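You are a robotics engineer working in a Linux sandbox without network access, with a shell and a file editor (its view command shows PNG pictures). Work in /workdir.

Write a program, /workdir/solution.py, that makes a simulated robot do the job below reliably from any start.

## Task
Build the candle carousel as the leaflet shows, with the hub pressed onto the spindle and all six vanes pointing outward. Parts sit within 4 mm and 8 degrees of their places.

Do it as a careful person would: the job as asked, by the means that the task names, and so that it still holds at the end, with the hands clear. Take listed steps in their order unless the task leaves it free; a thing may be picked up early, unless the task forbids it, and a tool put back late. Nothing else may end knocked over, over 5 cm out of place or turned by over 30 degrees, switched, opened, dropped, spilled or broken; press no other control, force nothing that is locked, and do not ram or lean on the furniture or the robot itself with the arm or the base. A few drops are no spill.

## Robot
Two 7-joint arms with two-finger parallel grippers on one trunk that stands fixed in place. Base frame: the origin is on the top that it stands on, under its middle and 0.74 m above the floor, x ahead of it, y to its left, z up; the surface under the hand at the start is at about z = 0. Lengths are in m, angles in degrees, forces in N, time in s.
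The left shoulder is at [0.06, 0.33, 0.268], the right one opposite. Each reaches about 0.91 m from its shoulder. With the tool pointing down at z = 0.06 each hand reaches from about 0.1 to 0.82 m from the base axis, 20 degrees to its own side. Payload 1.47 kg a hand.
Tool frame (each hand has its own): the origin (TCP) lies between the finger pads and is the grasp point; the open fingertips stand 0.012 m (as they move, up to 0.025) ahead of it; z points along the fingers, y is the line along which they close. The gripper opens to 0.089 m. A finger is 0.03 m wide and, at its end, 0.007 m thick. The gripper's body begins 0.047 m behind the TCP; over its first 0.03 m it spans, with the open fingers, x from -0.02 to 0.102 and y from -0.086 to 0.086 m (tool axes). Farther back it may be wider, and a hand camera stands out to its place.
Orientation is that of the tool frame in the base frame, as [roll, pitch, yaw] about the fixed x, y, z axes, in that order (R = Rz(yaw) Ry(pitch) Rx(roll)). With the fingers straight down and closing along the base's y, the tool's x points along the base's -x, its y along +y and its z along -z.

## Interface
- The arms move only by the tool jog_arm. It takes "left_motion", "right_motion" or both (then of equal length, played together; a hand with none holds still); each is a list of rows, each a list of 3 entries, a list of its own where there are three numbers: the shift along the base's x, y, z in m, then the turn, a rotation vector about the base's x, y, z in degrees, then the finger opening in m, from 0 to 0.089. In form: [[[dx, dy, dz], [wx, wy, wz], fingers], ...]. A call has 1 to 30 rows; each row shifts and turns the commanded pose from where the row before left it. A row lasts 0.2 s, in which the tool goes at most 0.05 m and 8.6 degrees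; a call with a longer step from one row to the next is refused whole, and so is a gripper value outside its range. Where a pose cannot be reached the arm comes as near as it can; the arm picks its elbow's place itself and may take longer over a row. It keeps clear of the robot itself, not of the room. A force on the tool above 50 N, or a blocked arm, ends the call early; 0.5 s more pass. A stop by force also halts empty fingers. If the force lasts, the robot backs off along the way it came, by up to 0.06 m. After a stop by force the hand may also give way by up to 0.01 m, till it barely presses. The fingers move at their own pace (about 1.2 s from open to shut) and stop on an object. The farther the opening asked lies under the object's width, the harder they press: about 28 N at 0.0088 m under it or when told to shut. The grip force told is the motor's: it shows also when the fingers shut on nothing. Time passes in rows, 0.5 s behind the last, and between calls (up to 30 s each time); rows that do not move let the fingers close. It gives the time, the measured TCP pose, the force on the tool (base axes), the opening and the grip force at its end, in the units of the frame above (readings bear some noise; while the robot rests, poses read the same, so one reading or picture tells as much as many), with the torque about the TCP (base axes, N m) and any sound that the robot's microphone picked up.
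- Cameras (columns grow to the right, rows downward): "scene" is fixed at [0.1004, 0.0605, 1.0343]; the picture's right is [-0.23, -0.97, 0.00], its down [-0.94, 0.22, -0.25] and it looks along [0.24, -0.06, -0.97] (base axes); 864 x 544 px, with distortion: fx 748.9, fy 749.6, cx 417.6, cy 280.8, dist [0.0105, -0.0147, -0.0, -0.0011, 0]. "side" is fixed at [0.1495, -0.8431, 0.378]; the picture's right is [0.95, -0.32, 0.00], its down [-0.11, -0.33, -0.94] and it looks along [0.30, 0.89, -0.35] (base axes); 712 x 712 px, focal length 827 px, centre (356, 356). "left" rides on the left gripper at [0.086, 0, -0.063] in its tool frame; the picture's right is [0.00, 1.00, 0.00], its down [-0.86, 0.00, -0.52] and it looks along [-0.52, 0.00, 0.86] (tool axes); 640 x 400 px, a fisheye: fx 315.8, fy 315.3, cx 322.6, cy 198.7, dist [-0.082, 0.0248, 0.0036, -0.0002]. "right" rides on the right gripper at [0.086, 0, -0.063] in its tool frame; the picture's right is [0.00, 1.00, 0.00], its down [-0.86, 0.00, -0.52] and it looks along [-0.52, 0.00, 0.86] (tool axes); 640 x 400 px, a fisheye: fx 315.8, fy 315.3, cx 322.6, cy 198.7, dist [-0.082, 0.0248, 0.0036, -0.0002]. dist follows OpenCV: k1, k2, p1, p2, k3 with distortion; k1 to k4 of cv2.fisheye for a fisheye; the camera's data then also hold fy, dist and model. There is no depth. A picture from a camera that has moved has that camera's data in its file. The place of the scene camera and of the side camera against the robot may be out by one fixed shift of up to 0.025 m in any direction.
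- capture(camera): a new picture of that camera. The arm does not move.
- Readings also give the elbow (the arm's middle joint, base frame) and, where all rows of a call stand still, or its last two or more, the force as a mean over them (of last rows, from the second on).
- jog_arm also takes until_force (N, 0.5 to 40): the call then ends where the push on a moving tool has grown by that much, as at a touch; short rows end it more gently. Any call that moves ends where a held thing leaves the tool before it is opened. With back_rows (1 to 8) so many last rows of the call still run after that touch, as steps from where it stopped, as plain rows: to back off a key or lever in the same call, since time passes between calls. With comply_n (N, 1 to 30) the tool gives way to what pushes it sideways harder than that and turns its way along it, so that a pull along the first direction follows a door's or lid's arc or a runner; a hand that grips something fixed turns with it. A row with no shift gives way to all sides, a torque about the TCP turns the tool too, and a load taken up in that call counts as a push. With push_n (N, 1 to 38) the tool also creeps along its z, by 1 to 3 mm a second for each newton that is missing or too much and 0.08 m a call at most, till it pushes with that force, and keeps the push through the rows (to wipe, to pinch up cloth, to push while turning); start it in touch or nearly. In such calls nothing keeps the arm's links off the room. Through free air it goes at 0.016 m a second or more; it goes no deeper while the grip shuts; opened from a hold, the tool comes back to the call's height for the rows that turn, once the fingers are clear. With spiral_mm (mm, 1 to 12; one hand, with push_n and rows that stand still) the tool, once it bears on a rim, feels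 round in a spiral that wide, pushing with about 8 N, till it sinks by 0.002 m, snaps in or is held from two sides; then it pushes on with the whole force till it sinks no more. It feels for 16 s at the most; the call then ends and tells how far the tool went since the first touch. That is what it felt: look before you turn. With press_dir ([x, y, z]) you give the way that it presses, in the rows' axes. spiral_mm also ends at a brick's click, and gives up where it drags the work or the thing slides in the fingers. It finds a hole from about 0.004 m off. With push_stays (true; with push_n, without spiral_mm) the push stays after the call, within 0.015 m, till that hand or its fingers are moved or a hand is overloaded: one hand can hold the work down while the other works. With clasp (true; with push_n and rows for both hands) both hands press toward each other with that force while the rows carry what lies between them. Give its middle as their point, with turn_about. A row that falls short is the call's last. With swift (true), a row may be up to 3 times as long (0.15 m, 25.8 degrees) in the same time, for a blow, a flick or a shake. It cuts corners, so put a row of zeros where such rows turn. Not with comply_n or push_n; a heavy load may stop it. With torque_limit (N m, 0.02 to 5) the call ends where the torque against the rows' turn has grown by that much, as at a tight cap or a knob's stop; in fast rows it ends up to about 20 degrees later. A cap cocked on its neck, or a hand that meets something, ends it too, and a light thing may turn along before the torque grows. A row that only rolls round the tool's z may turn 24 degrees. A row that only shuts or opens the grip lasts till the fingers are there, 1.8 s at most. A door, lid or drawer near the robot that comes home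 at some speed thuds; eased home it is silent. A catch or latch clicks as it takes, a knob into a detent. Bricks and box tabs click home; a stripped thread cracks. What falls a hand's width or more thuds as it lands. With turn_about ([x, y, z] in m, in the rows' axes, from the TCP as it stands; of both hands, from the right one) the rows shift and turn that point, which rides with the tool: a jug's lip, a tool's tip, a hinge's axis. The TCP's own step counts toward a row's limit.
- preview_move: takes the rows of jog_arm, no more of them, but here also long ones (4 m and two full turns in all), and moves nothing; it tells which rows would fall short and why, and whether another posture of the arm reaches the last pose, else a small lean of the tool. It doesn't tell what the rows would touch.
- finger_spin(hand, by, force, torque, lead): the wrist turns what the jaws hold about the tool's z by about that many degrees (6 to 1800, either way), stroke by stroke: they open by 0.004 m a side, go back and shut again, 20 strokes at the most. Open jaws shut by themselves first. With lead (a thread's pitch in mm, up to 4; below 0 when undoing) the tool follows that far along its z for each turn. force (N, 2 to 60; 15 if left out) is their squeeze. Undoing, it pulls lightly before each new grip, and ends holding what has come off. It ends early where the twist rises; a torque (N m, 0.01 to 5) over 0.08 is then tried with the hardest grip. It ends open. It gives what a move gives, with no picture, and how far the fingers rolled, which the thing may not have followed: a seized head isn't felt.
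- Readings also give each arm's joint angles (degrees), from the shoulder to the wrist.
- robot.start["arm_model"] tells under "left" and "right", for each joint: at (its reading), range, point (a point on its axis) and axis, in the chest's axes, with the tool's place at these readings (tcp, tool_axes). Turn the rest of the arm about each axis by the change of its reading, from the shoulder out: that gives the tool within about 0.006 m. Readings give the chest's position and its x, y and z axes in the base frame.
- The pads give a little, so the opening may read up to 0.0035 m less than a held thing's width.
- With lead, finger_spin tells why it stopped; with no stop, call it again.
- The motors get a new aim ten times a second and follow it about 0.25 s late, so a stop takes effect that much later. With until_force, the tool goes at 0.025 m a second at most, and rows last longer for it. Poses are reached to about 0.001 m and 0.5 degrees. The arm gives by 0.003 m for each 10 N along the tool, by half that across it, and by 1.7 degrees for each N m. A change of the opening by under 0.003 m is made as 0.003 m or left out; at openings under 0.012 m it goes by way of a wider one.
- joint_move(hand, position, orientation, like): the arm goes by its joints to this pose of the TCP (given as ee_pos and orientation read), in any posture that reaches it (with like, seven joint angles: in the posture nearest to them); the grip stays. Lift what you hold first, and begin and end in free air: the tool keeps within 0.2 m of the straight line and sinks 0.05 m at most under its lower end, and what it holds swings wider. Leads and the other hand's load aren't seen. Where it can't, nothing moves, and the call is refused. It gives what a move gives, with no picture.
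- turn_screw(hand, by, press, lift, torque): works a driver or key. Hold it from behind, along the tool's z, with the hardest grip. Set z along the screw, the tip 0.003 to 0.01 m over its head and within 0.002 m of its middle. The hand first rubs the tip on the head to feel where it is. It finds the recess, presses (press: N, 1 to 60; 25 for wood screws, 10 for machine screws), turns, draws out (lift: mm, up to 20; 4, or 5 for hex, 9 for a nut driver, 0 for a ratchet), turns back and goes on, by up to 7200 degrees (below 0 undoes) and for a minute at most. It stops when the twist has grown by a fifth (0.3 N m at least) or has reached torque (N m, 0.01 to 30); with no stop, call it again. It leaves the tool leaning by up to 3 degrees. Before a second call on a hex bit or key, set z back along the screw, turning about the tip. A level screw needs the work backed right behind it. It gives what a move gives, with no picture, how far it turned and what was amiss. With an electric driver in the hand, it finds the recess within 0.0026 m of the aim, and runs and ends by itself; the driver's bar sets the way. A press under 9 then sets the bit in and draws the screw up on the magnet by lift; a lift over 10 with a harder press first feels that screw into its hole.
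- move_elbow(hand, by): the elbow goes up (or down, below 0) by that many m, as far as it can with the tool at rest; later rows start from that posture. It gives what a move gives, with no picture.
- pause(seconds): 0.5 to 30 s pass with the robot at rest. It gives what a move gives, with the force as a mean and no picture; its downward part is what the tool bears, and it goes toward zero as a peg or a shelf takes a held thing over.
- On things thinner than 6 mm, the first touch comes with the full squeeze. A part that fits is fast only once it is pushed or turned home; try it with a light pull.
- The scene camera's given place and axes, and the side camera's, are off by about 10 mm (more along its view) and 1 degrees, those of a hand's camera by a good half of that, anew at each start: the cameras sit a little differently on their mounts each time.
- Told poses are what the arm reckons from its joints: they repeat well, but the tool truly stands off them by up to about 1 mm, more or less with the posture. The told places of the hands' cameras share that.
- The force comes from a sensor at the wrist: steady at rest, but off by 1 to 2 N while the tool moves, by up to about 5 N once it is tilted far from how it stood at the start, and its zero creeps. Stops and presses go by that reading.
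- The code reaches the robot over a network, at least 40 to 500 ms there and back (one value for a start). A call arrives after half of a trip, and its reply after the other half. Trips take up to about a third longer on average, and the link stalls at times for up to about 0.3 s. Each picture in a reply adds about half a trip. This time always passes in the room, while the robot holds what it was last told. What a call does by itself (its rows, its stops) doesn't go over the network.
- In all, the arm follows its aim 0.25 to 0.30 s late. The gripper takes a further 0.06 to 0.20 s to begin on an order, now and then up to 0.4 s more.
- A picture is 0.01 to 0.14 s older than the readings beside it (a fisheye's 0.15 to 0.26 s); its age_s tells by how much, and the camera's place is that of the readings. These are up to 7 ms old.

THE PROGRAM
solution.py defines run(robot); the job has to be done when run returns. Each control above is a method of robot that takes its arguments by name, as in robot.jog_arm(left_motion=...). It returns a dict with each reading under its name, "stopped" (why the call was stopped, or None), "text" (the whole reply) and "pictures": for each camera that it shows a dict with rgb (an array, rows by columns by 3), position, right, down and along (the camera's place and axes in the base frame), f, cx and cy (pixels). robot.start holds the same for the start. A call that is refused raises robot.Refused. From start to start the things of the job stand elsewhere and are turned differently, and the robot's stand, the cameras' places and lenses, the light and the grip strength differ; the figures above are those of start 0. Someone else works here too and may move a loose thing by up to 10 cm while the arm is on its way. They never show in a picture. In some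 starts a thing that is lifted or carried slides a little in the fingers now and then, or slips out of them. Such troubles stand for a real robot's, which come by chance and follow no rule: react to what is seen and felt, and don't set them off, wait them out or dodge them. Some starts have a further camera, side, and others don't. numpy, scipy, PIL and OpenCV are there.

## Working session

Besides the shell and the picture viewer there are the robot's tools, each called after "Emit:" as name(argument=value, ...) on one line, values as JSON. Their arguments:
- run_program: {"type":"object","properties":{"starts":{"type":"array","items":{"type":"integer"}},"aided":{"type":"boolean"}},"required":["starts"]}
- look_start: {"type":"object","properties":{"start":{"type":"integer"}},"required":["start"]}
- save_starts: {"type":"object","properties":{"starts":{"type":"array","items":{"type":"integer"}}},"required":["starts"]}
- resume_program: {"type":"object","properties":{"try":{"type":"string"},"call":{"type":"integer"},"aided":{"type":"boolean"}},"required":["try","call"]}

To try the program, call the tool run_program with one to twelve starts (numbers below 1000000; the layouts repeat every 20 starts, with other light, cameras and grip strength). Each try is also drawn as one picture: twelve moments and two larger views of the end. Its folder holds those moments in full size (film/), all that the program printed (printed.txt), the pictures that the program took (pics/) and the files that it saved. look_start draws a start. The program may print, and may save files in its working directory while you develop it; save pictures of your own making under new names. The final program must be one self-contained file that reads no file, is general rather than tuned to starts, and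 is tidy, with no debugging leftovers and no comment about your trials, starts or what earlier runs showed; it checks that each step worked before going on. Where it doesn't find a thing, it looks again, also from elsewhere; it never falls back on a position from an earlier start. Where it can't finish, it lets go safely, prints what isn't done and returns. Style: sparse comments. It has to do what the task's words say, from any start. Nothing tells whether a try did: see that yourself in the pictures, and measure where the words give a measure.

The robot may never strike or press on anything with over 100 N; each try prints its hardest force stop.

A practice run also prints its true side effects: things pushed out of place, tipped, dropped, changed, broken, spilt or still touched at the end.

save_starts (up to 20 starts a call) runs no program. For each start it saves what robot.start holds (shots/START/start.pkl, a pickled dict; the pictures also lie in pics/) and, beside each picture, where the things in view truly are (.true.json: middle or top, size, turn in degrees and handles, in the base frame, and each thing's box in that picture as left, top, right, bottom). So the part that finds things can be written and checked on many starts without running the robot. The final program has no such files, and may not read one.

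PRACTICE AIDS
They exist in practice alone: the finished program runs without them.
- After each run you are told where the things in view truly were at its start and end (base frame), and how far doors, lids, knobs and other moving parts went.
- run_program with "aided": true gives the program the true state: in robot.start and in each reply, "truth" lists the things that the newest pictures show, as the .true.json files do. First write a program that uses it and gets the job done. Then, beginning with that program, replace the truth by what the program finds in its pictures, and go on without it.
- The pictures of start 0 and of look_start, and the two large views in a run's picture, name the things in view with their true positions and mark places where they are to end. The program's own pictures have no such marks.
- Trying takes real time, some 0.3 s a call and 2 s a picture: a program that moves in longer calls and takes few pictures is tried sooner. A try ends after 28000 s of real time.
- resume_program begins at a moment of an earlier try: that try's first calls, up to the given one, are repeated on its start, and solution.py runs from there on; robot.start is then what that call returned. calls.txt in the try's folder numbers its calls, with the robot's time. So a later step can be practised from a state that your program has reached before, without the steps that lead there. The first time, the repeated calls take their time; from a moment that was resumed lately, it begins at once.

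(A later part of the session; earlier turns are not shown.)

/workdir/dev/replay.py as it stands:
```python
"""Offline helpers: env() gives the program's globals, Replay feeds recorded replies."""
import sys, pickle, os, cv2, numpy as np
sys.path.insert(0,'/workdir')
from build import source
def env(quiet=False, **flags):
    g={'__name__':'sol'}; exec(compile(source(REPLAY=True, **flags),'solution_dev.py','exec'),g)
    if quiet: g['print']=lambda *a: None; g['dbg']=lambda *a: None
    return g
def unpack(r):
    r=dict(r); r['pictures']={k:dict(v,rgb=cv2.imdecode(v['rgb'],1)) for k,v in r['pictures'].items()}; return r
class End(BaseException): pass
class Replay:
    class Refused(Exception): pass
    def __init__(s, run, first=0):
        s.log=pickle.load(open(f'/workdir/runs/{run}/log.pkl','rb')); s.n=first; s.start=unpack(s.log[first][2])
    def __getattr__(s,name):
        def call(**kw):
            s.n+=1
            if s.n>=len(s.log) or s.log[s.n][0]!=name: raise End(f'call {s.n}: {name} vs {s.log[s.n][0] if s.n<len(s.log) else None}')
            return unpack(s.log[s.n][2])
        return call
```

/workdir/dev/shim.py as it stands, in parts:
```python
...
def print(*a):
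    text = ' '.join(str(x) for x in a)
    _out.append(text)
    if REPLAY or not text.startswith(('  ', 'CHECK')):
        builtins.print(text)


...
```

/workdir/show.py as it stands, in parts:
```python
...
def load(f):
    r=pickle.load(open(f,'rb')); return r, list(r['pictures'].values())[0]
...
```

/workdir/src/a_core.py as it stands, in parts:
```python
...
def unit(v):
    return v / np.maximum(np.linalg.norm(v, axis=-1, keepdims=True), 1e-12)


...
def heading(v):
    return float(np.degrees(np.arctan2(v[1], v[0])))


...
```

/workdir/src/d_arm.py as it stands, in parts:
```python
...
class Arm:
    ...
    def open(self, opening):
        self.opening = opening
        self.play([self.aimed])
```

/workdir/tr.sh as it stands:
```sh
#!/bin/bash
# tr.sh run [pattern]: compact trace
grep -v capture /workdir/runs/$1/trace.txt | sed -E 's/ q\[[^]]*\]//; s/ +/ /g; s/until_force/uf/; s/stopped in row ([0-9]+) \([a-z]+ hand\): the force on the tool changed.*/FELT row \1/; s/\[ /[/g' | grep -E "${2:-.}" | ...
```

Emit:
run_program(starts=[101,102,103,104,105,106,107,108,109,110], aided=true)

```text
start 101: the program ran to its end; ended at 509 s after 290 calls; force stops 0; side effects: spin vane is still touched; picture: runs/013_start101/film.png
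truly, at the start (base frame, m): carousel base middle [0.326, -0.022, 0.02], turned -88.0 degrees; pillar middle [0.44, 0.385, 0.094], turned -90.0 degrees; pillar middle [0.44, 0.335, 0.094], turned -90.0 degrees; beeswax taper middle [0.44, 0.28, 0.044], turned -90.0 degrees; beeswax taper middle [0.44, 0.238, 0.044], turned -90.0 degrees; beeswax taper middle [0.44, 0.196, 0.044], turned -90.0 degrees; beeswax taper middle [0.44, 0.154, 0.044], turned -90.0 degrees; tree spindle middle [0.295, 0.35, 0.114], turned -90.0 degrees; top bridge middle [0.282, 0.244, 0.006], turned -13.0 degrees; vane middle [0.273, -0.206, 0.026], turned -90.0 degrees; vane middle [0.335, -0.206, 0.026], turned -90.0 degrees; vane middle [0.397, -0.206, 0.026], turned -90.0 degrees; vane middle [0.273, -0.348, 0.026], turned -90.0 degrees; vane middle [0.335, -0.348, 0.026], turned -90.0 degrees; vane middle [0.397, -0.348, 0.026], turned -90.0 degrees; vane hub middle [0.249, 0.136, 0.021], turned -106.0 degrees
truly, at the end (base frame, m): carousel base middle [0.326, -0.022, 0.02], turned -88.0 degrees; pillar middle [0.324, 0.04, 0.096], turned -148.0 degrees; pillar middle [0.328, -0.083, 0.096], turned -148.0 degrees; beeswax taper middle [0.386, -0.077, 0.062], turned -103.0 degrees; beeswax taper middle [0.382, 0.038, 0.062], turned 167.0 degrees; beeswax taper middle [0.27, -0.082, 0.062], turned -150.0 degrees; beeswax taper middle [0.266, 0.034, 0.062], turned -149.0 degrees; tree spindle middle [0.326, -0.021, 0.116], turned -149.0 degrees; top bridge middle [0.326, -0.021, 0.172], turned -88.0 degrees; vane middle [0.341, 0.042, 0.225], turned 76.0 degrees; vane middle [0.263, -0.039, 0.224], turned -164.0 degrees; vane middle [0.278, 0.024, 0.224], turned 136.0 degrees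; vane middle [0.273, -0.348, 0.026], turned -90.0 degrees; vane middle [0.334, -0.348, 0.026], turned -91.0 degrees; vane middle [0.397, -0.348, 0.026], turned -90.0 degrees; vane hub middle [0.325, -0.021, 0.223], turned -104.0 degrees
<run_path>.Trouble: the fingers missed it
calls 290 pics 79 wall 592 cpu 40

start 102: the program ran to its end; ended at 777 s after 337 calls; force stops 0; side effects: none; picture: runs/013_start102/film.png
truly, at the start (base frame, m): carousel base middle [0.377, -0.01, 0.02], turned -96.0 degrees; pillar middle [0.44, 0.385, 0.094], turned -90.0 degrees; pillar middle [0.44, 0.335, 0.094], turned -90.0 degrees; beeswax taper middle [0.44, 0.28, 0.044], turned -90.0 degrees; beeswax taper middle [0.44, 0.238, 0.044], turned -90.0 degrees; beeswax taper middle [0.44, 0.196, 0.044], turned -90.0 degrees; beeswax taper middle [0.44, 0.154, 0.044], turned -90.0 degrees; tree spindle middle [0.295, 0.35, 0.114], turned -90.0 degrees; top bridge middle [0.273, 0.232, 0.006], turned 9.0 degrees; vane middle [0.273, -0.206, 0.026], turned -90.0 degrees; vane middle [0.335, -0.206, 0.026], turned -90.0 degrees; vane middle [0.397, -0.206, 0.026], turned -90.0 degrees; vane middle [0.273, -0.348, 0.026], turned -90.0 degrees; vane middle [0.335, -0.348, 0.026], turned -90.0 degrees; vane middle [0.397, -0.348, 0.026], turned -90.0 degrees; vane hub middle [0.204, 0.145, 0.021], turned -101.0 degrees
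truly, at the end (base frame, m): carousel base middle [0.377, -0.01, 0.02], turned -96.0 degrees; pillar middle [0.384, 0.052, 0.096], turned -142.0 degrees; pillar middle [0.371, -0.071, 0.096], turned -141.0 degrees; beeswax taper middle [0.441, 0.041, 0.062], turned -21.0 degrees; beeswax taper middle [0.326, 0.054, 0.062], turned -141.0 degrees; beeswax taper middle [0.313, -0.061, 0.062], turned -157.0 degrees; beeswax taper middle [0.428, -0.074, 0.062], turned -35.0 degrees; tree spindle middle [0.378, -0.01, 0.116], turned -141.0 degrees; top bridge middle [0.378, -0.01, 0.172], turned -96.0 degrees; vane middle [0.333, 0.036, 0.225], turned 135.0 degrees; vane middle [0.441, 0.007, 0.224], turned 15.0 degrees; vane middle [0.316, -0.027, 0.225], turned -165.0 degrees; vane middle [0.363, -0.073, 0.225], turned -105.0 degrees; vane middle [0.425, -0.055, 0.224], turned -45.0 degrees; vane middle [0.395, 0.053, 0.225], turned 75.0 degrees; vane hub middle [0.379, -0.01, 0.223], turned -105.0 degrees
the taper is not where it was
calls 337 pics 88 wall 807 cpu 42

start 103: the program ran to its end; ended at 718 s after 296 calls; force stops 0; side effects: none; picture: runs/013_start103/film.png
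truly, at the start (base frame, m): carousel base middle [0.319, -0.007, 0.02], turned -87.0 degrees; pillar middle [0.44, 0.385, 0.094], turned -90.0 degrees; pillar middle [0.44, 0.335, 0.094], turned -90.0 degrees; beeswax taper middle [0.44, 0.28, 0.044], turned -90.0 degrees; beeswax taper middle [0.44, 0.238, 0.044], turned -90.0 degrees; beeswax taper middle [0.44, 0.196, 0.044], turned -90.0 degrees; beeswax taper middle [0.44, 0.154, 0.044], turned -90.0 degrees; tree spindle middle [0.295, 0.35, 0.114], turned -90.0 degrees; top bridge middle [0.189, 0.216, 0.006], turned 26.0 degrees; vane middle [0.273, -0.206, 0.026], turned -90.0 degrees; vane middle [0.335, -0.206, 0.026], turned -90.0 degrees; vane middle [0.397, -0.206, 0.026], turned -90.0 degrees; vane middle [0.273, -0.348, 0.026], turned -90.0 degrees; vane middle [0.335, -0.348, 0.026], turned -90.0 degrees; vane middle [0.397, -0.348, 0.026], turned -90.0 degrees; vane hub middle [0.156, 0.032, 0.021], turned -74.0 degrees
truly, at the end (base frame, m): carousel base middle [0.319, -0.007, 0.02], turned -87.0 degrees; pillar middle [0.316, 0.055, 0.096], turned -146.0 degrees; pillar middle [0.322, -0.069, 0.096], turned -147.0 degrees; beeswax taper middle [0.44, 0.28, 0.044], turned -90.0 degrees; beeswax taper middle [0.44, 0.238, 0.044], turned -90.0 degrees; beeswax taper middle [0.44, 0.196, 0.044], turned -90.0 degrees; beeswax taper middle [0.44, 0.154, 0.044], turned -90.0 degrees; tree spindle middle [0.319, -0.008, 0.116], turned -146.0 degrees; top bridge middle [0.189, 0.216, 0.006], turned 26.0 degrees; vane middle [0.273, -0.206, 0.026], turned -90.0 degrees; vane middle [0.335, -0.206, 0.026], turned -90.0 degrees; vane middle [0.397, -0.206, 0.026], turned -90.0 degrees; vane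 middle [0.273, -0.348, 0.026], turned -90.0 degrees; vane middle [0.335, -0.348, 0.026], turned -90.0 degrees; vane middle [0.397, -0.348, 0.026], turned -90.0 degrees; vane hub middle [0.156, 0.032, 0.021], turned -74.0 degrees
the bridge is not where it was
the bridge is not where it was
the bridge is not where it was
the bridge is not where it was
the bridge is not where it was
the bridge is not where it was
the bridge is not where it was
the bridge is not where it was
the bridge is not where it was
the bridge is not where it was
the bridge is not where it was
the bridge is not where it was
the bridge is not where it was
the bridge is not where it was
the bridge is not where it was
the bridge is not where it was
the bridge is not where it was
calls 296 pics 114 wall 654 cpu 40

start 104: the program ran to its end; ended at 256 s after 109 calls; force stops 0; side effects: none; picture: runs/013_start104/film.png
truly, at the start (base frame, m): carousel base middle [0.38, -0.021, 0.02], turned -99.0 degrees; pillar middle [0.44, 0.385, 0.094], turned -90.0 degrees; pillar middle [0.44, 0.335, 0.094], turned -90.0 degrees; beeswax taper middle [0.44, 0.28, 0.044], turned -90.0 degrees; beeswax taper middle [0.44, 0.238, 0.044], turned -90.0 degrees; beeswax taper middle [0.44, 0.196, 0.044], turned -90.0 degrees; beeswax taper middle [0.44, 0.154, 0.044], turned -90.0 degrees; tree spindle middle [0.295, 0.35, 0.114], turned -90.0 degrees; top bridge middle [0.296, 0.223, 0.006], turned -2.0 degrees; vane middle [0.273, -0.206, 0.026], turned -90.0 degrees; vane middle [0.335, -0.206, 0.026], turned -90.0 degrees; vane middle [0.397, -0.206, 0.026], turned -90.0 degrees; vane middle [0.273, -0.348, 0.026], turned -90.0 degrees; vane middle [0.335, -0.348, 0.026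], turned -90.0 degrees; vane middle [0.397, -0.348, 0.026], turned -90.0 degrees; vane hub middle [0.17, 0.127, 0.021], turned -59.0 degrees
truly, at the end (base frame, m): carousel base middle [0.38, -0.021, 0.02], turned -99.0 degrees; pillar middle [0.39, 0.04, 0.096], turned -143.0 degrees; pillar middle [0.371, -0.082, 0.096], turned -141.0 degrees; beeswax taper middle [0.44, 0.28, 0.044], turned -90.0 degrees; beeswax taper middle [0.44, 0.238, 0.044], turned -90.0 degrees; beeswax taper middle [0.44, 0.196, 0.044], turned -90.0 degrees; beeswax taper middle [0.44, 0.154, 0.044], turned -90.0 degrees; tree spindle middle [0.38, -0.022, 0.116], turned -142.0 degrees; top bridge middle [0.296, 0.223, 0.006], turned -2.0 degrees; vane middle [0.273, -0.206, 0.026], turned -90.0 degrees; vane middle [0.335, -0.206, 0.026], turned -90.0 degrees; vane middle [0.397, -0.206, 0.026], turned -90.0 degrees; vane middle [0.273, -0.348, 0.026], turned -90.0 degrees; vane middle [0.335, -0.348, 0.026], turned -90.0 degrees; vane middle [0.397, -0.348, 0.026], turned -90.0 degrees; vane hub middle [0.17, 0.127, 0.021], turned -59.0 degrees
<run_path>.Trouble: the fingers missed it
calls 109 pics 36 wall 307 cpu 27

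start 105: the program ran to its end; ended at 219 s after 110 calls; force stops 0; side effects: none; picture: runs/013_start105/film.png
truly, at the start (base frame, m): carousel base middle [0.334, 0.005, 0.02], turned -90.0 degrees; pillar middle [0.44, 0.385, 0.094], turned -90.0 degrees; pillar middle [0.44, 0.335, 0.094], turned -90.0 degrees; beeswax taper middle [0.44, 0.28, 0.044], turned -90.0 degrees; beeswax taper middle [0.44, 0.238, 0.044], turned -90.0 degrees; beeswax taper middle [0.44, 0.196, 0.044], turned -90.0 degrees; beeswax taper middle [0.44, 0.154, 0.044], turned -90.0 degrees; tree spindle middle [0.295, 0.35, 0.114], turned -90.0 degrees; top bridge middle [0.318, 0.227, 0.006], turned -9.0 degrees; vane middle [0.273, -0.206, 0.026], turned -90.0 degrees; vane middle [0.335, -0.206, 0.026], turned -90.0 degrees; vane middle [0.397, -0.206, 0.026], turned -90.0 degrees; vane middle [0.273, -0.348, 0.026], turned -90.0 degrees; vane middle [0.335, -0.348, 0.026], turned -90.0 degrees; vane middle [0.397, -0.348, 0.026], turned -90.0 degrees; vane hub middle [0.274, 0.161, 0.021], turned -90.0 degrees
truly, at the end (base frame, m): carousel base middle [0.334, 0.005, 0.02], turned -90.0 degrees; pillar middle [0.335, -0.057, 0.096], turned -150.0 degrees; pillar middle [0.334, 0.067, 0.096], turned -135.0 degrees; beeswax taper middle [0.44, 0.28, 0.044], turned -90.0 degrees; beeswax taper middle [0.44, 0.238, 0.044], turned -90.0 degrees; beeswax taper middle [0.44, 0.196, 0.044], turned -90.0 degrees; beeswax taper middle [0.44, 0.154, 0.044], turned -90.0 degrees; tree spindle middle [0.334, 0.005, 0.116], turned -150.0 degrees; top bridge middle [0.318, 0.227, 0.006], turned -9.0 degrees; vane middle [0.273, -0.206, 0.026], turned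 -90.0 degrees; vane middle [0.335, -0.206, 0.026], turned -90.0 degrees; vane middle [0.397, -0.206, 0.026], turned -90.0 degrees; vane middle [0.273, -0.348, 0.026], turned -90.0 degrees; vane middle [0.335, -0.348, 0.026], turned -90.0 degrees; vane middle [0.397, -0.348, 0.026], turned -90.0 degrees; vane hub middle [0.274, 0.161, 0.021], turned -90.0 degrees
<run_path>.Trouble: the fingers missed it
calls 110 pics 36 wall 281 cpu 27

start 106: the program ran to its end; ended at 515 s after 297 calls; force stops 0; side effects: spin vane is still touched; picture: runs/013_start106/film.png
truly, at the start (base frame, m): carousel base middle [0.317, -0.017, 0.02], turned -99.0 degrees; pillar middle [0.44, 0.385, 0.094], turned -90.0 degrees; pillar middle [0.44, 0.335, 0.094], turned -90.0 degrees; beeswax taper middle [0.44, 0.28, 0.044], turned -90.0 degrees; beeswax taper middle [0.44, 0.238, 0.044], turned -90.0 degrees; beeswax taper middle [0.44, 0.196, 0.044], turned -90.0 degrees; beeswax taper middle [0.44, 0.154, 0.044], turned -90.0 degrees; tree spindle middle [0.295, 0.35, 0.114], turned -90.0 degrees; top bridge middle [0.235, 0.201, 0.006], turned -31.0 degrees; vane middle [0.273, -0.206, 0.026], turned -90.0 degrees; vane middle [0.335, -0.206, 0.026], turned -90.0 degrees; vane middle [0.397, -0.206, 0.026], turned -90.0 degrees; vane middle [0.273, -0.348, 0.026], turned -90.0 degrees; vane middle [0.335, -0.348, 0.026], turned -90.0 degrees; vane middle [0.397, -0.348, 0.026], turned -90.0 degrees; vane hub middle [0.131, 0.059, 0.021], turned -91.0 degrees
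truly, at the end (base frame, m): carousel base middle [0.317, -0.017, 0.02], turned -99.0 degrees; pillar middle [0.327, 0.044, 0.096], turned -144.0 degrees; pillar middle [0.307, -0.078, 0.096], turned -144.0 degrees; beeswax taper middle [0.383, 0.031, 0.062], turned -160.0 degrees; beeswax taper middle [0.269, 0.05, 0.062], turned -175.0 degrees; beeswax taper middle [0.365, -0.084, 0.062], turned -102.0 degrees; beeswax taper middle [0.25, -0.065, 0.062], turned -159.0 degrees; tree spindle middle [0.317, -0.017, 0.116], turned -143.0 degrees; top bridge middle [0.317, -0.017, 0.172], turned 81.0 degrees; vane middle [0.273, -0.206, 0.055], turned -90.0 degrees; vane middle [0.255, -0.038, 0.225], turned -161.0 degrees; vane middle [0.397, -0.206, 0.026], turned -90.0 degrees; vane middle [0.273, -0.348, 0.026], turned -90.0 degrees; vane middle [0.335, -0.348, 0.026], turned -90.0 degrees; vane middle [0.397, -0.348, 0.026], turned -90.0 degrees; vane hub middle [0.317, -0.017, 0.223], turned -101.0 degrees
the taper is not where it was
the taper is not where it was
the taper is not where it was
<run_path>.Trouble: no free way
calls 297 pics 85 wall 610 cpu 47

start 107: the program ran to its end; ended at 214 s after 112 calls; force stops 0; side effects: none; picture: runs/013_start107/film.png
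truly, at the start (base frame, m): carousel base middle [0.375, -0.009, 0.02], turned -97.0 degrees; pillar middle [0.44, 0.385, 0.094], turned -90.0 degrees; pillar middle [0.44, 0.335, 0.094], turned -90.0 degrees; beeswax taper middle [0.44, 0.28, 0.044], turned -90.0 degrees; beeswax taper middle [0.44, 0.238, 0.044], turned -90.0 degrees; beeswax taper middle [0.44, 0.196, 0.044], turned -90.0 degrees; beeswax taper middle [0.44, 0.154, 0.044], turned -90.0 degrees; tree spindle middle [0.295, 0.35, 0.114], turned -90.0 degrees; top bridge middle [0.321, 0.258, 0.006], turned 1.0 degrees; vane middle [0.273, -0.206, 0.026], turned -90.0 degrees; vane middle [0.335, -0.206, 0.026], turned -90.0 degrees; vane middle [0.397, -0.206, 0.026], turned -90.0 degrees; vane middle [0.273, -0.348, 0.026], turned -90.0 degrees; vane middle [0.335, -0.348, 0.026], turned -90.0 degrees; vane middle [0.397, -0.348, 0.026], turned -90.0 degrees; vane hub middle [0.168, 0.132, 0.021], turned -97.0 degrees
truly, at the end (base frame, m): carousel base middle [0.375, -0.009, 0.02], turned -97.0 degrees; pillar middle [0.383, 0.053, 0.096], turned -142.0 degrees; pillar middle [0.367, -0.071, 0.096], turned -142.0 degrees; beeswax taper middle [0.44, 0.28, 0.044], turned -90.0 degrees; beeswax taper middle [0.44, 0.238, 0.044], turned -90.0 degrees; beeswax taper middle [0.44, 0.196, 0.044], turned -90.0 degrees; beeswax taper middle [0.44, 0.154, 0.044], turned -90.0 degrees; tree spindle middle [0.375, -0.009, 0.116], turned -141.0 degrees; top bridge middle [0.321, 0.258, 0.006], turned 1.0 degrees; vane middle [0.273, -0.206, 0.026], turned -90.0 degrees; vane middle [0.335, -0.206, 0.026], turned -90.0 degrees; vane middle [0.397, -0.206, 0.026], turned -90.0 degrees; vane middle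 [0.273, -0.348, 0.026], turned -90.0 degrees; vane middle [0.335, -0.348, 0.026], turned -90.0 degrees; vane middle [0.397, -0.348, 0.026], turned -90.0 degrees; vane hub middle [0.168, 0.132, 0.021], turned -97.0 degrees
<run_path>.Trouble: the fingers missed it
calls 112 pics 37 wall 253 cpu 27

start 108: the program ran to its end; ended at 165 s after 85 calls; force stops 0; side effects: none; picture: runs/013_start108/film.png
truly, at the start (base frame, m): carousel base middle [0.351, -0.008, 0.02], turned -82.0 degrees; pillar middle [0.44, 0.385, 0.094], turned -90.0 degrees; pillar middle [0.44, 0.335, 0.094], turned -90.0 degrees; beeswax taper middle [0.44, 0.28, 0.044], turned -90.0 degrees; beeswax taper middle [0.44, 0.238, 0.044], turned -90.0 degrees; beeswax taper middle [0.44, 0.196, 0.044], turned -90.0 degrees; beeswax taper middle [0.44, 0.154, 0.044], turned -90.0 degrees; tree spindle middle [0.295, 0.35, 0.114], turned -90.0 degrees; top bridge middle [0.324, 0.256, 0.006], turned 17.0 degrees; vane middle [0.273, -0.206, 0.026], turned -90.0 degrees; vane middle [0.335, -0.206, 0.026], turned -90.0 degrees; vane middle [0.397, -0.206, 0.026], turned -90.0 degrees; vane middle [0.273, -0.348, 0.026], turned -90.0 degrees; vane middle [0.335, -0.348, 0.026], turned -90.0 degrees; vane middle [0.397, -0.348, 0.026], turned -90.0 degrees; vane hub middle [0.258, 0.153, 0.021], turned -86.0 degrees
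truly, at the end (base frame, m): carousel base middle [0.351, -0.008, 0.02], turned -82.0 degrees; pillar middle [0.342, 0.054, 0.096], turned -141.0 degrees; pillar middle [0.36, -0.069, 0.096], turned -142.0 degrees; beeswax taper middle [0.44, 0.28, 0.044], turned -90.0 degrees; beeswax taper middle [0.44, 0.238, 0.044], turned -90.0 degrees; beeswax taper middle [0.44, 0.196, 0.044], turned -90.0 degrees; beeswax taper middle [0.44, 0.154, 0.044], turned -90.0 degrees; tree spindle middle [0.162, 0.425, 0.026], turned 121.0 degrees; top bridge middle [0.324, 0.256, 0.006], turned 17.0 degrees; vane middle [0.273, -0.206, 0.026], turned -90.0 degrees; vane middle [0.335, -0.206, 0.026], turned -90.0 degrees; vane middle [0.397, -0.206, 0.026], turned -90.0 degrees; vane middle [0.273, -0.348, 0.026], turned -90.0 degrees; vane middle [0.335, -0.348, 0.026], turned -90.0 degrees; vane middle [0.397, -0.348, 0.026], turned -90.0 degrees; vane hub middle [0.258, 0.153, 0.021], turned -86.0 degrees
<run_path>.Slipped: stopped in row 7 (left hand): the held thing left the tool; the commanded pose is now the measured one
calls 85 pics 29 wall 215 cpu 26

start 109: the program ran to its end; ended at 226 s after 105 calls; force stops 0; side effects: none; picture: runs/013_start109/film.png
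truly, at the start (base frame, m): carousel base middle [0.308, -0.015, 0.02], turned -95.0 degrees; pillar middle [0.44, 0.385, 0.094], turned -90.0 degrees; pillar middle [0.44, 0.335, 0.094], turned -90.0 degrees; beeswax taper middle [0.44, 0.28, 0.044], turned -90.0 degrees; beeswax taper middle [0.44, 0.238, 0.044], turned -90.0 degrees; beeswax taper middle [0.44, 0.196, 0.044], turned -90.0 degrees; beeswax taper middle [0.44, 0.154, 0.044], turned -90.0 degrees; tree spindle middle [0.295, 0.35, 0.114], turned -90.0 degrees; top bridge middle [0.313, 0.229, 0.006], turned -11.0 degrees; vane middle [0.273, -0.206, 0.026], turned -90.0 degrees; vane middle [0.335, -0.206, 0.026], turned -90.0 degrees; vane middle [0.397, -0.206, 0.026], turned -90.0 degrees; vane middle [0.273, -0.348, 0.026], turned -90.0 degrees; vane middle [0.335, -0.348, 0.026], turned -90.0 degrees; vane middle [0.397, -0.348, 0.026], turned -90.0 degrees; vane hub middle [0.215, 0.143, 0.021], turned -87.0 degrees
truly, at the end (base frame, m): carousel base middle [0.308, -0.015, 0.02], turned -95.0 degrees; pillar middle [0.303, -0.076, 0.096], turned -155.0 degrees; pillar middle [0.313, 0.047, 0.096], turned -139.0 degrees; beeswax taper middle [0.44, 0.28, 0.044], turned -90.0 degrees; beeswax taper middle [0.44, 0.238, 0.044], turned -90.0 degrees; beeswax taper middle [0.44, 0.196, 0.044], turned -90.0 degrees; beeswax taper middle [0.44, 0.154, 0.044], turned -90.0 degrees; tree spindle middle [0.307, -0.015, 0.116], turned -155.0 degrees; top bridge middle [0.313, 0.229, 0.006], turned -11.0 degrees; vane middle [0.273, -0.206, 0.026], turned -90.0 degrees; vane middle [0.335, -0.206, 0.026], turned -90.0 degrees; vane middle [0.397, -0.206, 0.026], turned -90.0 degrees; vane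 middle [0.273, -0.348, 0.026], turned -90.0 degrees; vane middle [0.335, -0.348, 0.026], turned -90.0 degrees; vane middle [0.397, -0.348, 0.026], turned -90.0 degrees; vane hub middle [0.215, 0.143, 0.021], turned -87.0 degrees
the bridge is not where it was
ValueError: max() iterable argument is empty
calls 105 pics 37 wall 269 cpu 27

start 110: the program ran to its end; ended at 331 s after 173 calls; force stops 0; side effects: spin candle is still touched; picture: runs/013_start110/film.png
truly, at the start (base frame, m): carousel base middle [0.308, -0.025, 0.02], turned -94.0 degrees; pillar middle [0.44, 0.385, 0.094], turned -90.0 degrees; pillar middle [0.44, 0.335, 0.094], turned -90.0 degrees; beeswax taper middle [0.44, 0.28, 0.044], turned -90.0 degrees; beeswax taper middle [0.44, 0.238, 0.044], turned -90.0 degrees; beeswax taper middle [0.44, 0.196, 0.044], turned -90.0 degrees; beeswax taper middle [0.44, 0.154, 0.044], turned -90.0 degrees; tree spindle middle [0.295, 0.35, 0.114], turned -90.0 degrees; top bridge middle [0.255, 0.249, 0.006], turned -2.0 degrees; vane middle [0.273, -0.206, 0.026], turned -90.0 degrees; vane middle [0.335, -0.206, 0.026], turned -90.0 degrees; vane middle [0.397, -0.206, 0.026], turned -90.0 degrees; vane middle [0.273, -0.348, 0.026], turned -90.0 degrees; vane middle [0.335, -0.348, 0.026], turned -90.0 degrees; vane middle [0.397, -0.348, 0.026], turned -90.0 degrees; vane hub middle [0.18, 0.148, 0.021], turned -69.0 degrees
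truly, at the end (base frame, m): carousel base middle [0.308, -0.025, 0.02], turned -94.0 degrees; pillar middle [0.304, -0.087, 0.096], turned -154.0 degrees; pillar middle [0.312, 0.037, 0.096], turned -139.0 degrees; beeswax taper middle [0.44, 0.28, 0.044], turned -90.0 degrees; beeswax taper middle [0.44, 0.238, 0.044], turned -90.0 degrees; beeswax taper middle [0.44, 0.196, 0.044], turned -90.0 degrees; beeswax taper middle [0.246, -0.08, 0.082], turned -156.0 degrees; tree spindle middle [0.308, -0.025, 0.116], turned -153.0 degrees; top bridge middle [0.308, -0.025, 0.172], turned 86.0 degrees; vane middle [0.273, -0.206, 0.026], turned -90.0 degrees; vane middle [0.335, -0.206, 0.026], turned -90.0 degrees; vane middle [0.397, -0.206, 0.026], turned -90.0 degrees; vane middle [0.273, -0.348, 0.026], turned -90.0 degrees; vane middle [0.335, -0.348, 0.026], turned -90.0 degrees; vane middle [0.397, -0.348, 0.026], turned -90.0 degrees; vane hub middle [0.18, 0.148, 0.021], turned -69.0 degrees
<run_path>.Trouble: the taper did not go in
calls 173 pics 51 wall 437 cpu 34
```

```bash
cd /workdir && for s in 101 104 105 107; do echo == $s; W=170 ./tr.sh 013_start$s | grep -v -E "^ File|^ +[~^]|^Traceback" | grep -B4 -m1 -E "^ _run\(" | head -4; done; echo; for s in 103 109; do echo == $s; W=170 ./tr.sh 013_start$s 'bridge|found' | head -7; done; echo == 106;  W=170 ./tr.sh 013_start106 'taper: |found' | head -12; echo == 102;  W=170 ./tr.sh 013_start102 'taper: |found' | head -12
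```

```text
== 101
 vane: score 0.92 n 73 x [0.13 -0.59 -1.5 0.36 -0.62 -0.02] [335.9 -301.01 26.5 ] yaw -89.9 lean [2.86 -0.62] TRUE[1. 1. -1.4] yaw -90.0 tilt 3
 #285 t505 jog r 2r p[334.7 -327.6 54.4] o[179.2 -2.6 90.2] F[-0.2 -0.4 0.5] gap 28.0/0 e0.55 
 #286 t506 jog r 1r p[334.8 -327.7 55.1] o[179.2 -2.6 90.2] F[-0.1 -0.2 2.8] gap 14.0/28 e0.55 
<run_path>.Trouble: the fingers missed it
== 104
 bridge: score 1.00 n 76 x [-0.47 -0.11 -0.16 0.01 0.07 0.01] [295.96 222.29 -0.16] yaw 177.8 lean [0.01 0.07] TRUE[-0. -0.7 -0.2] yaw -2.0 tilt 0
 #104 t250 jog r 2r p[336.5 134.9 219.8] o[178.2 0.1 176.1] F[0.2 0.6 -0.1] gap 43.7/0 e0.45 
 #105 t252 jog r 1r p[336.5 134.9 219.8] o[178.2 0.1 176.1] F[0.2 0.4 0. ] gap 0.0/20 e0.45 
<run_path>.Trouble: the fingers missed it
== 105
 bridge: score 0.99 n 98 x [-0.34 -1.63 -0.11 0. 0.02 0.16] [318.08 226.83 -0.11] yaw 170.8 lean [0. 0.02] TRUE[0.1 -0.2 -0.1] yaw -9.0 tilt 0
 #105 t214 jog r 2r p[349.4 127. 255.4] o[178.7 -0.1 170.2] F[-0.3 0.3 -0.3] gap 43.5/0 e0.46 
 #106 t216 jog r 1r p[349.8 127.1 255.3] o[178.5 0.2 170.1] F[0. 0.1 -0.3] gap 0.0/21 e0.46 
<run_path>.Trouble: the fingers missed it
== 107
 bridge: score 0.99 n 103 x [0.18 -0.15 -0.02 -0.01 0. 0.07] [319.84 258.84 -0.02] yaw 1.5 lean [-0.01 0. ] TRUE[-1.2 0.8 -0. ] yaw 1.0 tilt 0
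 #107 t210 jog r 2r p[358.4 127.2 266.4] o[178.6 0.5 -180. ] F[0.1 0.4 -0.4] gap 44.0/0 e0.46 
 #108 t212 jog r 1r p[358.4 127.2 266.3] o[178.6 0.5 -180. ] F[0. 0.4 -0.1] gap 0.0/23 e0.46 
<run_path>.Trouble: the fingers missed it

== 103
 bridge 1.75 0.90 [189.33 215.37 0.09] yaw 26.5 lean [-0.01 0.07]
 plan bridge right cost 0.79 [218. 229.65 26.05] yaw 26.5 lean [-0.01 0.07] [317.35 24.81 191.81] yaw 93.4 lean [-0. 0.01]
 bridge: score 0.00 n 0 x [0. 0. 0. 0. 0. 0.] [189.33 215.37 0. ] yaw 26.5 lean [0. -0.] TRUE[0.3 -0.6 0. ] yaw 26.0 tilt 0
the bridge is not where it was
 found [189.37 215.87 0.12] yaw 26.5 lean [0.01 0.02] TRUE[0.4 -0.1 0.1] yaw 26.0 tilt 0
 plan bridge right cost 0.78 [218.02 230.15 26.11] yaw 26.5 lean [0.01 0.02] [316.73 23.98 191.36] yaw 93.4 lean [-0.02 0.04]
 bridge: score 0.00 n 0 x [0. 0. 0. 0. 0. 0.] [189.37 215.87 0. ] yaw 26.5 lean [-0. -0.] TRUE[0.4 -0.1 -0. ] yaw 26.0 tilt 0
== 109
 bridge 1.82 0.98 [312.27 228.8 -0.31] yaw 168.9 lean [-0.01 0.02]
 plan bridge right cost 0.92 [280.88 234.95 25.7 ] yaw 168.9 lean [-0.01 0.02] [309.17 18.07 191.3 ] yaw 85.2 lean [-0.01 -0.01]
 bridge: score 0.00 n 0 x [0. 0. 0. 0. 0. 0.] [312.27 228.8 0. ] yaw 168.9 lean [-0. 0.] TRUE[-0.7 -0.2 0. ] yaw -11.0 tilt 0
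the bridge is not where it was
<run_path>.Missing: the bridge is not where it was
 _, thing.local, thing.rest = max(found, key=lambda entry: entry[0])
== 106
 taper: score 0.88 n 38 x [1.02 0.33 0.31 -0.07 0.07 0. ] [439.66 154.79 4.31] yaw -0.0 lean [-0.07 0.07] TRUE[-0.3 0.8 0.3] yaw -90.0 tilt 0
 taper: score 0.37 n 16 x [-2.03 -2.46 0.1 0.01 0.06 0. ] [437.63 152.33 4.1 ] yaw 0.0 lean [0.01 0.06] TRUE[-2.3 -1.7 0.1] yaw -90.0 tilt 0
 found [438.31 154.74 4.11] yaw 0.0 lean [0.11 0.2 ] TRUE[-1.5 0.7 0.1] yaw -90.0 tilt 0
 taper: score 0.77 n 33 x [0.51 -0.58 0.36 0.06 0.23 0. ] [438.83 154.16 4.36] yaw 0.0 lean [0.06 0.23] TRUE[-1. 0.1 0.4] yaw -90.0 tilt 0
 taper: score 0.47 n 20 x [-0.99 -2.44 -0.18 0.09 0.09 0. ] [437.83 151.71 3.82] yaw 0.0 lean [0.09 0.09] TRUE[-2.1 -2.3 -0.2] yaw -90.0 tilt 0
 held taper: score 0.64 n 23 x [-1.85 0.13 -0.61 -0.02 -0.61 0.01] TRUE[-1.8 0.1 1. ] yaw -160.0 tilt 0
 slid taper: score 0.71 n 25 x [-4.3 0.02 0.57 -0.01 1.4 0. ] TRUE[0.1 -0.3 0.3] yaw -160.0 tilt 0
 held taper: score 0.75 n 27 x [-1.64 0.1 -0.23 -0.03 -0.62 0.01] TRUE[-1.3 0.7 0.9] yaw -159.0 tilt 1
 slid taper: score 0.72 n 26 x [-2.96 0.02 0.5 -0.05 -0. 0.01] TRUE[-0.2 0.5 0.4] yaw -159.0 tilt 1
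 taper: score 0.78 n 32 x [0.03 0.46 0.11 0.08 -0.29 0. ] [250.27 -64.25 22.97] yaw -68.9 lean [0.1 -0.23] TRUE[0.1 0.7 1. ] yaw -159.0 tilt 0
 taper: score 0.95 n 41 x [-2.1 -3.78 0. -0.08 -0.03 0. ] [438.38 277.7 4. ] yaw 0.0 lean [-0.08 -0.03] TRUE[-1.6 -2.2 0. ] yaw -90.0 tilt 0
 taper: score 0.88 n 38 x [1.54 2.42 0.41 -0.06 -0.1 0. ] [439.92 280.11 4.41] yaw 0.0 lean [-0.06 -0.1 ] TRUE[-0.1 0.2 0.4] yaw -90.0 tilt 0
== 102
 taper: score 0.82 n 36 x [-0.57 -1.31 0.12 0.02 -0.09 0. ] [439.59 152.65 4.12] yaw -0.0 lean [0.02 -0.09] TRUE[-0.5 -1.4 0.1] yaw -90.0 tilt 0
 taper: score 0.73 n 32 x [-0.31 -0.09 0.17 -0.08 0.13 0. ] [439.28 152.56 4.17] yaw -0.0 lean [-0.08 0.13] TRUE[-0.6 -1.4 0.2] yaw -90.0 tilt 0
 held taper: score 0.76 n 29 x [-0.31 -0.13 0.11 -0.18 -0.26 0.05] TRUE[-0.9 -0.1 -0.8] yaw -36.0 tilt 1
 slid taper: score 0.70 n 26 x [0.59 -0.08 -0.23 -0.19 -1.2 0.05] TRUE[-0.3 -0.2 -0.6] yaw -36.0 tilt 1
 held taper: score 0.61 n 23 x [0.02 -0. 0.28 -0.25 -0.03 0.06] TRUE[-0. -1. -0.7] yaw -36.0 tilt 0
 slid taper: score 0.61 n 23 x [-0.64 -0.04 0.77 -0.24 0.4 0.06] TRUE[-0.6 -0.9 -1.1] yaw -36.0 tilt 0
 taper: score 0.86 n 36 x [-1.05 0.27 -0.44 -0.39 -0.83 0.01] [426.93 -74.59 20.63] yaw 54.3 lean [-0.46 -0.81] TRUE[-1.6 -0.3 -1.4] yaw -35.0 tilt 0
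 taper: score 0.84 n 37 x [0.63 2.07 0.15 -0.04 -0.02 0. ] [441.45 197.06 4.15] yaw 0.0 lean [-0.04 -0.02] TRUE[1.4 1.1 0.2] yaw -90.0 tilt 0
 taper: score 0.48 n 21 x [-1.84 -2.64 0.06 0.01 0.04 0. ] [439.61 194.42 4.06] yaw 0.0 lean [0.01 0.04] TRUE[-0.4 -1.6 0.1] yaw -90.0 tilt 0
 held taper: score 0.79 n 30 x [-1.38 -0.03 -0.94 -0.18 -0.29 0.04] TRUE[-0.2 -0.4 1.7] yaw -156.0 tilt 0
 slid taper: score 0.76 n 31 x [-4.08 -0.03 0.42 -0.14 1.87 0.04] TRUE[1.9 -0.7 0.9] yaw -156.0 tilt 0
 held taper: score 0.82 n 31 x [-1.28 -0.04 -0.35 -0.19 -0.5 0.05] TRUE[0.6 -0.3 1.1] yaw -156.0 tilt 0
```

```bash
cd /workdir && for s in 104 103; do echo == $s; grep -v capture runs/013_start$s/trace.txt | sed -E 's/ +/ /g; s/\[ /[/g; s/ F\[[^]]*\]//' | grep -A16 -m1 'plan bridge' | grep -E '#|plan' | cut -c1-330; done; for s in 101 102 106 110; do grep -h 'plan bridge' runs/013_start$s/trace.txt | sed -E 's/ +/ /g' | cut -c1-80; done
```

```text
== 104
 plan bridge right cost 0.81 [265.3 224.47 25.92] yaw 177.9 lean [-0. 0.04] [386.15 10.86 191.77] yaw 80.9 lean [0. -0.01]
 #91 t218 jog l 16r p[389.5 480.1 359.8] o[179.9 0.1 -49.7] gap 30.0/0 q[23 -29 -35 116 -16 88 -58] e0.55 
 #92 t222 jog r 18r p[363. -21. 293.6] o[-179.8 19.8 -179.9] gap 69.6/0 q[145 -62 -58 123 -68 101 -84] e0.43 
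 #94 t230 jog r 30r p[384. -36.1 293.5] o[-171.5 15.5 -50.7] gap 69.6/0 q[114 -41 -63 124 -26 66 114] e0.50 
 #95 t232 jog r 4r p[386.2 -37.5 293.5] o[179.8 20.3 -75. ] gap 69.6/0 q[111 -38 -63 123 -19 65 131] e0.51 
 #97 t239 jog r 30r p[360.4 93.4 294.4] o[178.6 -4.2 122.6] gap 43.7/0 q[167 -55 -77 96 -52 93 -33] e0.45 
 #98 t243 jog r 16r p[335.2 127.5 237.4] o[180. -0.2 177.6] gap 43.7/0 q[176 -46 -92 97 -46 83 -88] e0.47 right hand out of reach, approached as far as the arm can: row 10 (row 10: joint 1 at its end (1 is at the shoulder); short by 0.006 m and 0.0 degrees)
 #100 t244 jog r 7r p[335.5 127.2 236.5] o[179.9 -0.2 177.6] gap 43.7/0 q[175 -47 -91 98 -47 84 -88] e0.47 right hand out of reach, approached as far as the arm can: row 1 (row 1: joint 1 at its end (1 is at the shoulder); short by 0.034 m and 0.0 degrees)
 #101 t246 jog r 30r {'until_force': 8} p[335.5 128.6 234.9] o[179.9 -0.2 177.6] gap 43.7/0 q[176 -49 -90 97 -49 85 -87] e0.46 right hand out of reach, approached as far as the arm can: row 1 (row 1: joint 1 at its end (1 is at the shoulder); short by 0.003 m and 0.0 degrees)
 #102 t248 jog r 19r {'until_force': 8} p[336.5 135. 219.8] o[178.2 0.1 176.1] gap 43.7/0 q[175 -51 -90 99 -52 82 -84] e0.45 right hand out of reach, approached as far as the arm can: row 7 (row 7: joint 1 at its end (1 is at the shoulder); short by 0.003 m and 0.0 degrees)
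 #104 t250 jog r 2r p[336.5 134.9 219.8] o[178.2 0.1 176.1] gap 43.7/0 q[175 -51 -90 99 -52 82 -84] e0.45 
== 103
 plan bridge right cost 0.79 [218. 229.65 26.05] yaw 26.5 lean [-0.01 0.07] [317.35 24.81 191.81] yaw 93.4 lean [-0. 0.01]
 #92 t225 jog l 16r p[390.4 480. 359.5] o[179.8 0.2 -50.2] gap 29.9/0 q[17 -27 -32 116 -14 87 -61] e0.55 
 #93 t230 jog r 18r p[300.2 -5.9 294.2] o[-179.6 20. -179.9] gap 69.6/0 q[151 -61 -54 126 -65 104 -74] e0.43 
 #95 t234 jog r 13r p[318.6 11.2 294.9] o[-179.9 20.1 89.9] gap 69.6/0 q[168 -36 -86 97 -38 107 -5] e0.51 
 #97 t236 jog r 20r p[305.4 39.6 266.7] o[-179.9 20.2 90. ] gap 43.5/0 q[176 -37 -92 96 -38 104 -3] e0.50 right hand out of reach, approached as far as the arm can: row 2 (row 2: joint 1 at its end (1 is at the shoulder); short by 0.03 m and 0.0 degrees)
 #99 t241 jog r 15r p[389.5 -480.4 360.3] o[179.8 -0.2 49.9] gap 43.5/0 q[87 -77 -44 110 -56 126 -16] e0.37 
 #100 t245 jog l 14r p[205. 194.6 272.6] o[179.8 -2.1 -150.3] gap 88.4/0 q[53 -59 -8 152 -5 87 -101] e0.46 
 #102 t250 jog l 13r p[258.9 180.9 272.4] o[-179.9 -1.7 -60.2] gap 88.4/0 q[24 -49 8 149 7 79 -31] e0.50 
 plan bridge right cost 0.78 [218.02 230.15 26.11] yaw 26.5 lean [0.01 0.02] [316.73 23.98 191.36] yaw 93.4 lean [-0.02 0.04]
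 #104 t254 jog l 12r p[389.2 479.3 360.3] o[179.8 -0.1 -50.1] gap 88.4/0 q[11 -26 -27 117 -11 87 -63] e0.55 
 plan bridge right cost 0.95 [250.87 250.76 26.39] yaw 167.4 lean [-0.03 -0.07] 
 plan bridge right cost 0.79 [242.5 226.2 25.34] yaw -170.9 lean [-0.01 -0.01] [
 plan bridge right cost 0.93 [261.89 184.02 25.22] yaw -31.0 lean [0.06 0.1 ] [3
 plan bridge right cost 1.12 [287.05 247.36 26.14] yaw -1.7 lean [-0.01 0. ] [31
```

```bash
cd /workdir/dev && cat > t10.py <<'EOF'
from kit import *
g=env(True); globals().update({k:v for k,v in g.items() if k not in('print','__name__')})
def swivel(r,side):
    S=np.array([0.06,0.33*(1 if side=='left' else -1),0.268]); Rm=Rotation.from_euler('xyz',r[side+'_orientation'],degrees=True).as_matrix()
    W=np.array(r[side+'_ee_pos'])-0.247*Rm[:,2]-S; E=np.array(r[side+'_elbow'])-S; w=unit(W); up=unit(Z-w*w[2]); left=np.cross(up,w)
    return np.degrees(np.arctan2(E@left,E@up)), heading(W), np.linalg.norm(W)
L=pickle.load(open(f'/workdir/runs/{sys.argv[1]}/log.pkl','rb'))
for side in sys.argv[2:]:
    last=None; out=[]
    for n,(name,kw,r) in enumerate(L):
        if side+'_elbow' in r:
            q=np.array(r[side+'_joint angles'])
            if last is None or np.abs(q-last)[:3].max()>14:
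                s,b,d=swivel(r,side); out.append(f'{n}:sw{s:.0f} b{b:.0f} r{d:.2f} q{q[0]:.0f},{q[1]:.0f},{q[2]:.0f}'); last=q
    print(side,' | '.join(out))
EOF
python3 t10.py 013_start102 right left | cut -c1-2200; python3 -c "
import pickle
m=pickle.load(open('/workdir/shots/0/start.pkl','rb'))['arm_model']['left']; print(m['at'],m['range'][0],m['axis'][1])"
```

```text
right 0:sw-17 b30 r0.47 q64,-30,-25 | 4:sw8 b52 r0.51 q27,-17,21 | 7:sw-6 b22 r0.44 q32,-33,-7 | 9:sw-17 b24 r0.44 q54,-35,-22 | 11:sw-31 b28 r0.40 q70,-50,-26 | 13:sw-2 b51 r0.45 q86,-3,-35 | 17:sw-0 b39 r0.46 q64,-1,-24 | 20:sw-69 b-24 r0.50 q70,-60,-50 | 90:sw-44 b56 r0.47 q133,-43,-59 | 92:sw-21 b34 r0.48 q93,-23,-50 | 95:sw6 b53 r0.58 q88,8,-38 | 96:sw15 b72 r0.59 q93,34,-25 | 103:sw-0 b48 r0.54 q78,-0,-30 | 115:sw23 b48 r0.61 q76,37,-35 | 122:sw5 b31 r0.50 q67,7,-36 | 133:sw-49 b-24 r0.50 q53,-46,-49 | 200:sw-20 b56 r0.46 q106,-25,-44 | 202:sw-10 b35 r0.48 q71,-16,-31 | 205:sw-6 b50 r0.50 q98,-7,-46 | 206:sw13 b73 r0.50 q106,21,-34 | 213:sw-7 b45 r0.51 q97,-8,-49 | 236:sw-30 b8 r0.34 q80,-31,-71 | 239:sw-26 b8 r0.34 q99,-26,-92 | 244:sw3 b56 r0.43 q49,-25,4 | 253:sw-22 b19 r0.30 q62,-32,-45 | 260:sw-26 b41 r0.59 q160,-24,-105 | 269:sw-17 b33 r0.26 q59,-40,-30 | 272:sw-12 b34 r0.25 q60,-25,-34 | 276:sw-1 b51 r0.53 q60,-5,-9 | 286:sw-37 b4 r0.35 q67,-41,-62 | 290:sw-32 b-1 r0.33 q78,-31,-86 | 294:sw-0 b45 r0.55 q48,-2,-3 | 304:sw-31 b30 r0.44 q83,-38,-40 | 305:sw-49 b-2 r0.28 q58,-57,-63 | 312:sw-12 b40 r0.53 q107,-11,-62 | 321:sw-62 b-24 r0.24 q33,-72,-66 | 324:sw-61 b-25 r0.23 q36,-64,-82 | 328:sw-15 b34 r0.43 q65,-29,-25 | 337:sw-35 b-24 r0.50 q40,-36,-45
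left 0:sw4 b-25 r0.50 q40,-13,-14 | 3:sw12 b25 r0.50 q3,-24,-21 | 21:sw-33 b-54 r0.51 q-20,-31,57 | 23:sw-13 b-22 r0.44 q-0,-34,16 | 25:sw-2 b-24 r0.44 q21,-32,3 | 27:sw7 b-28 r0.40 q37,-44,-6 | 29:sw0 b-53 r0.47 q45,2,7 | 37:sw14 b1 r0.43 q40,-21,-37 | 44:sw-1 b-52 r0.56 q63,6,-11 | 55:sw12 b8 r0.43 q29,-19,-34 | 62:sw2 b-41 r0.47 q58,-7,-16 | 71:sw21 b4 r0.33 q22,-53,-19 | 78:sw0 b-47 r0.60 q44,-1,3 | 89:sw18 b25 r0.50 q17,-27,-31 | 134:sw1 b-26 r0.41 q40,-4,-16 | 142:sw0 b-62 r0.50 q62,-6,-1 | 148:sw1 b-61 r0.45 q59,10,-0 | 153:sw2 b-14 r0.39 q26,-7,-15 | 159:sw9 b-12 r0.43 q32,-26,-17 | 161:sw2 b-9 r0.47 q17,-16,-7 | 165:sw1 b-13 r0.41 q20,-2,-8 | 173:sw1 b-35 r0.53 q30,16,5 | 182:sw1 b-19 r0.38 q25,-8,-8 | 190:sw0 b-51 r0.36 q49,-12,-1 | 199:sw11 b25 r0.49 q2,-24,-20
[39.69, -12.31, -13.47, 121.32, -2.84, 70.85, -152.51] [-175.0, 175.0] [0.6386, 0.7696, 0.0]
```

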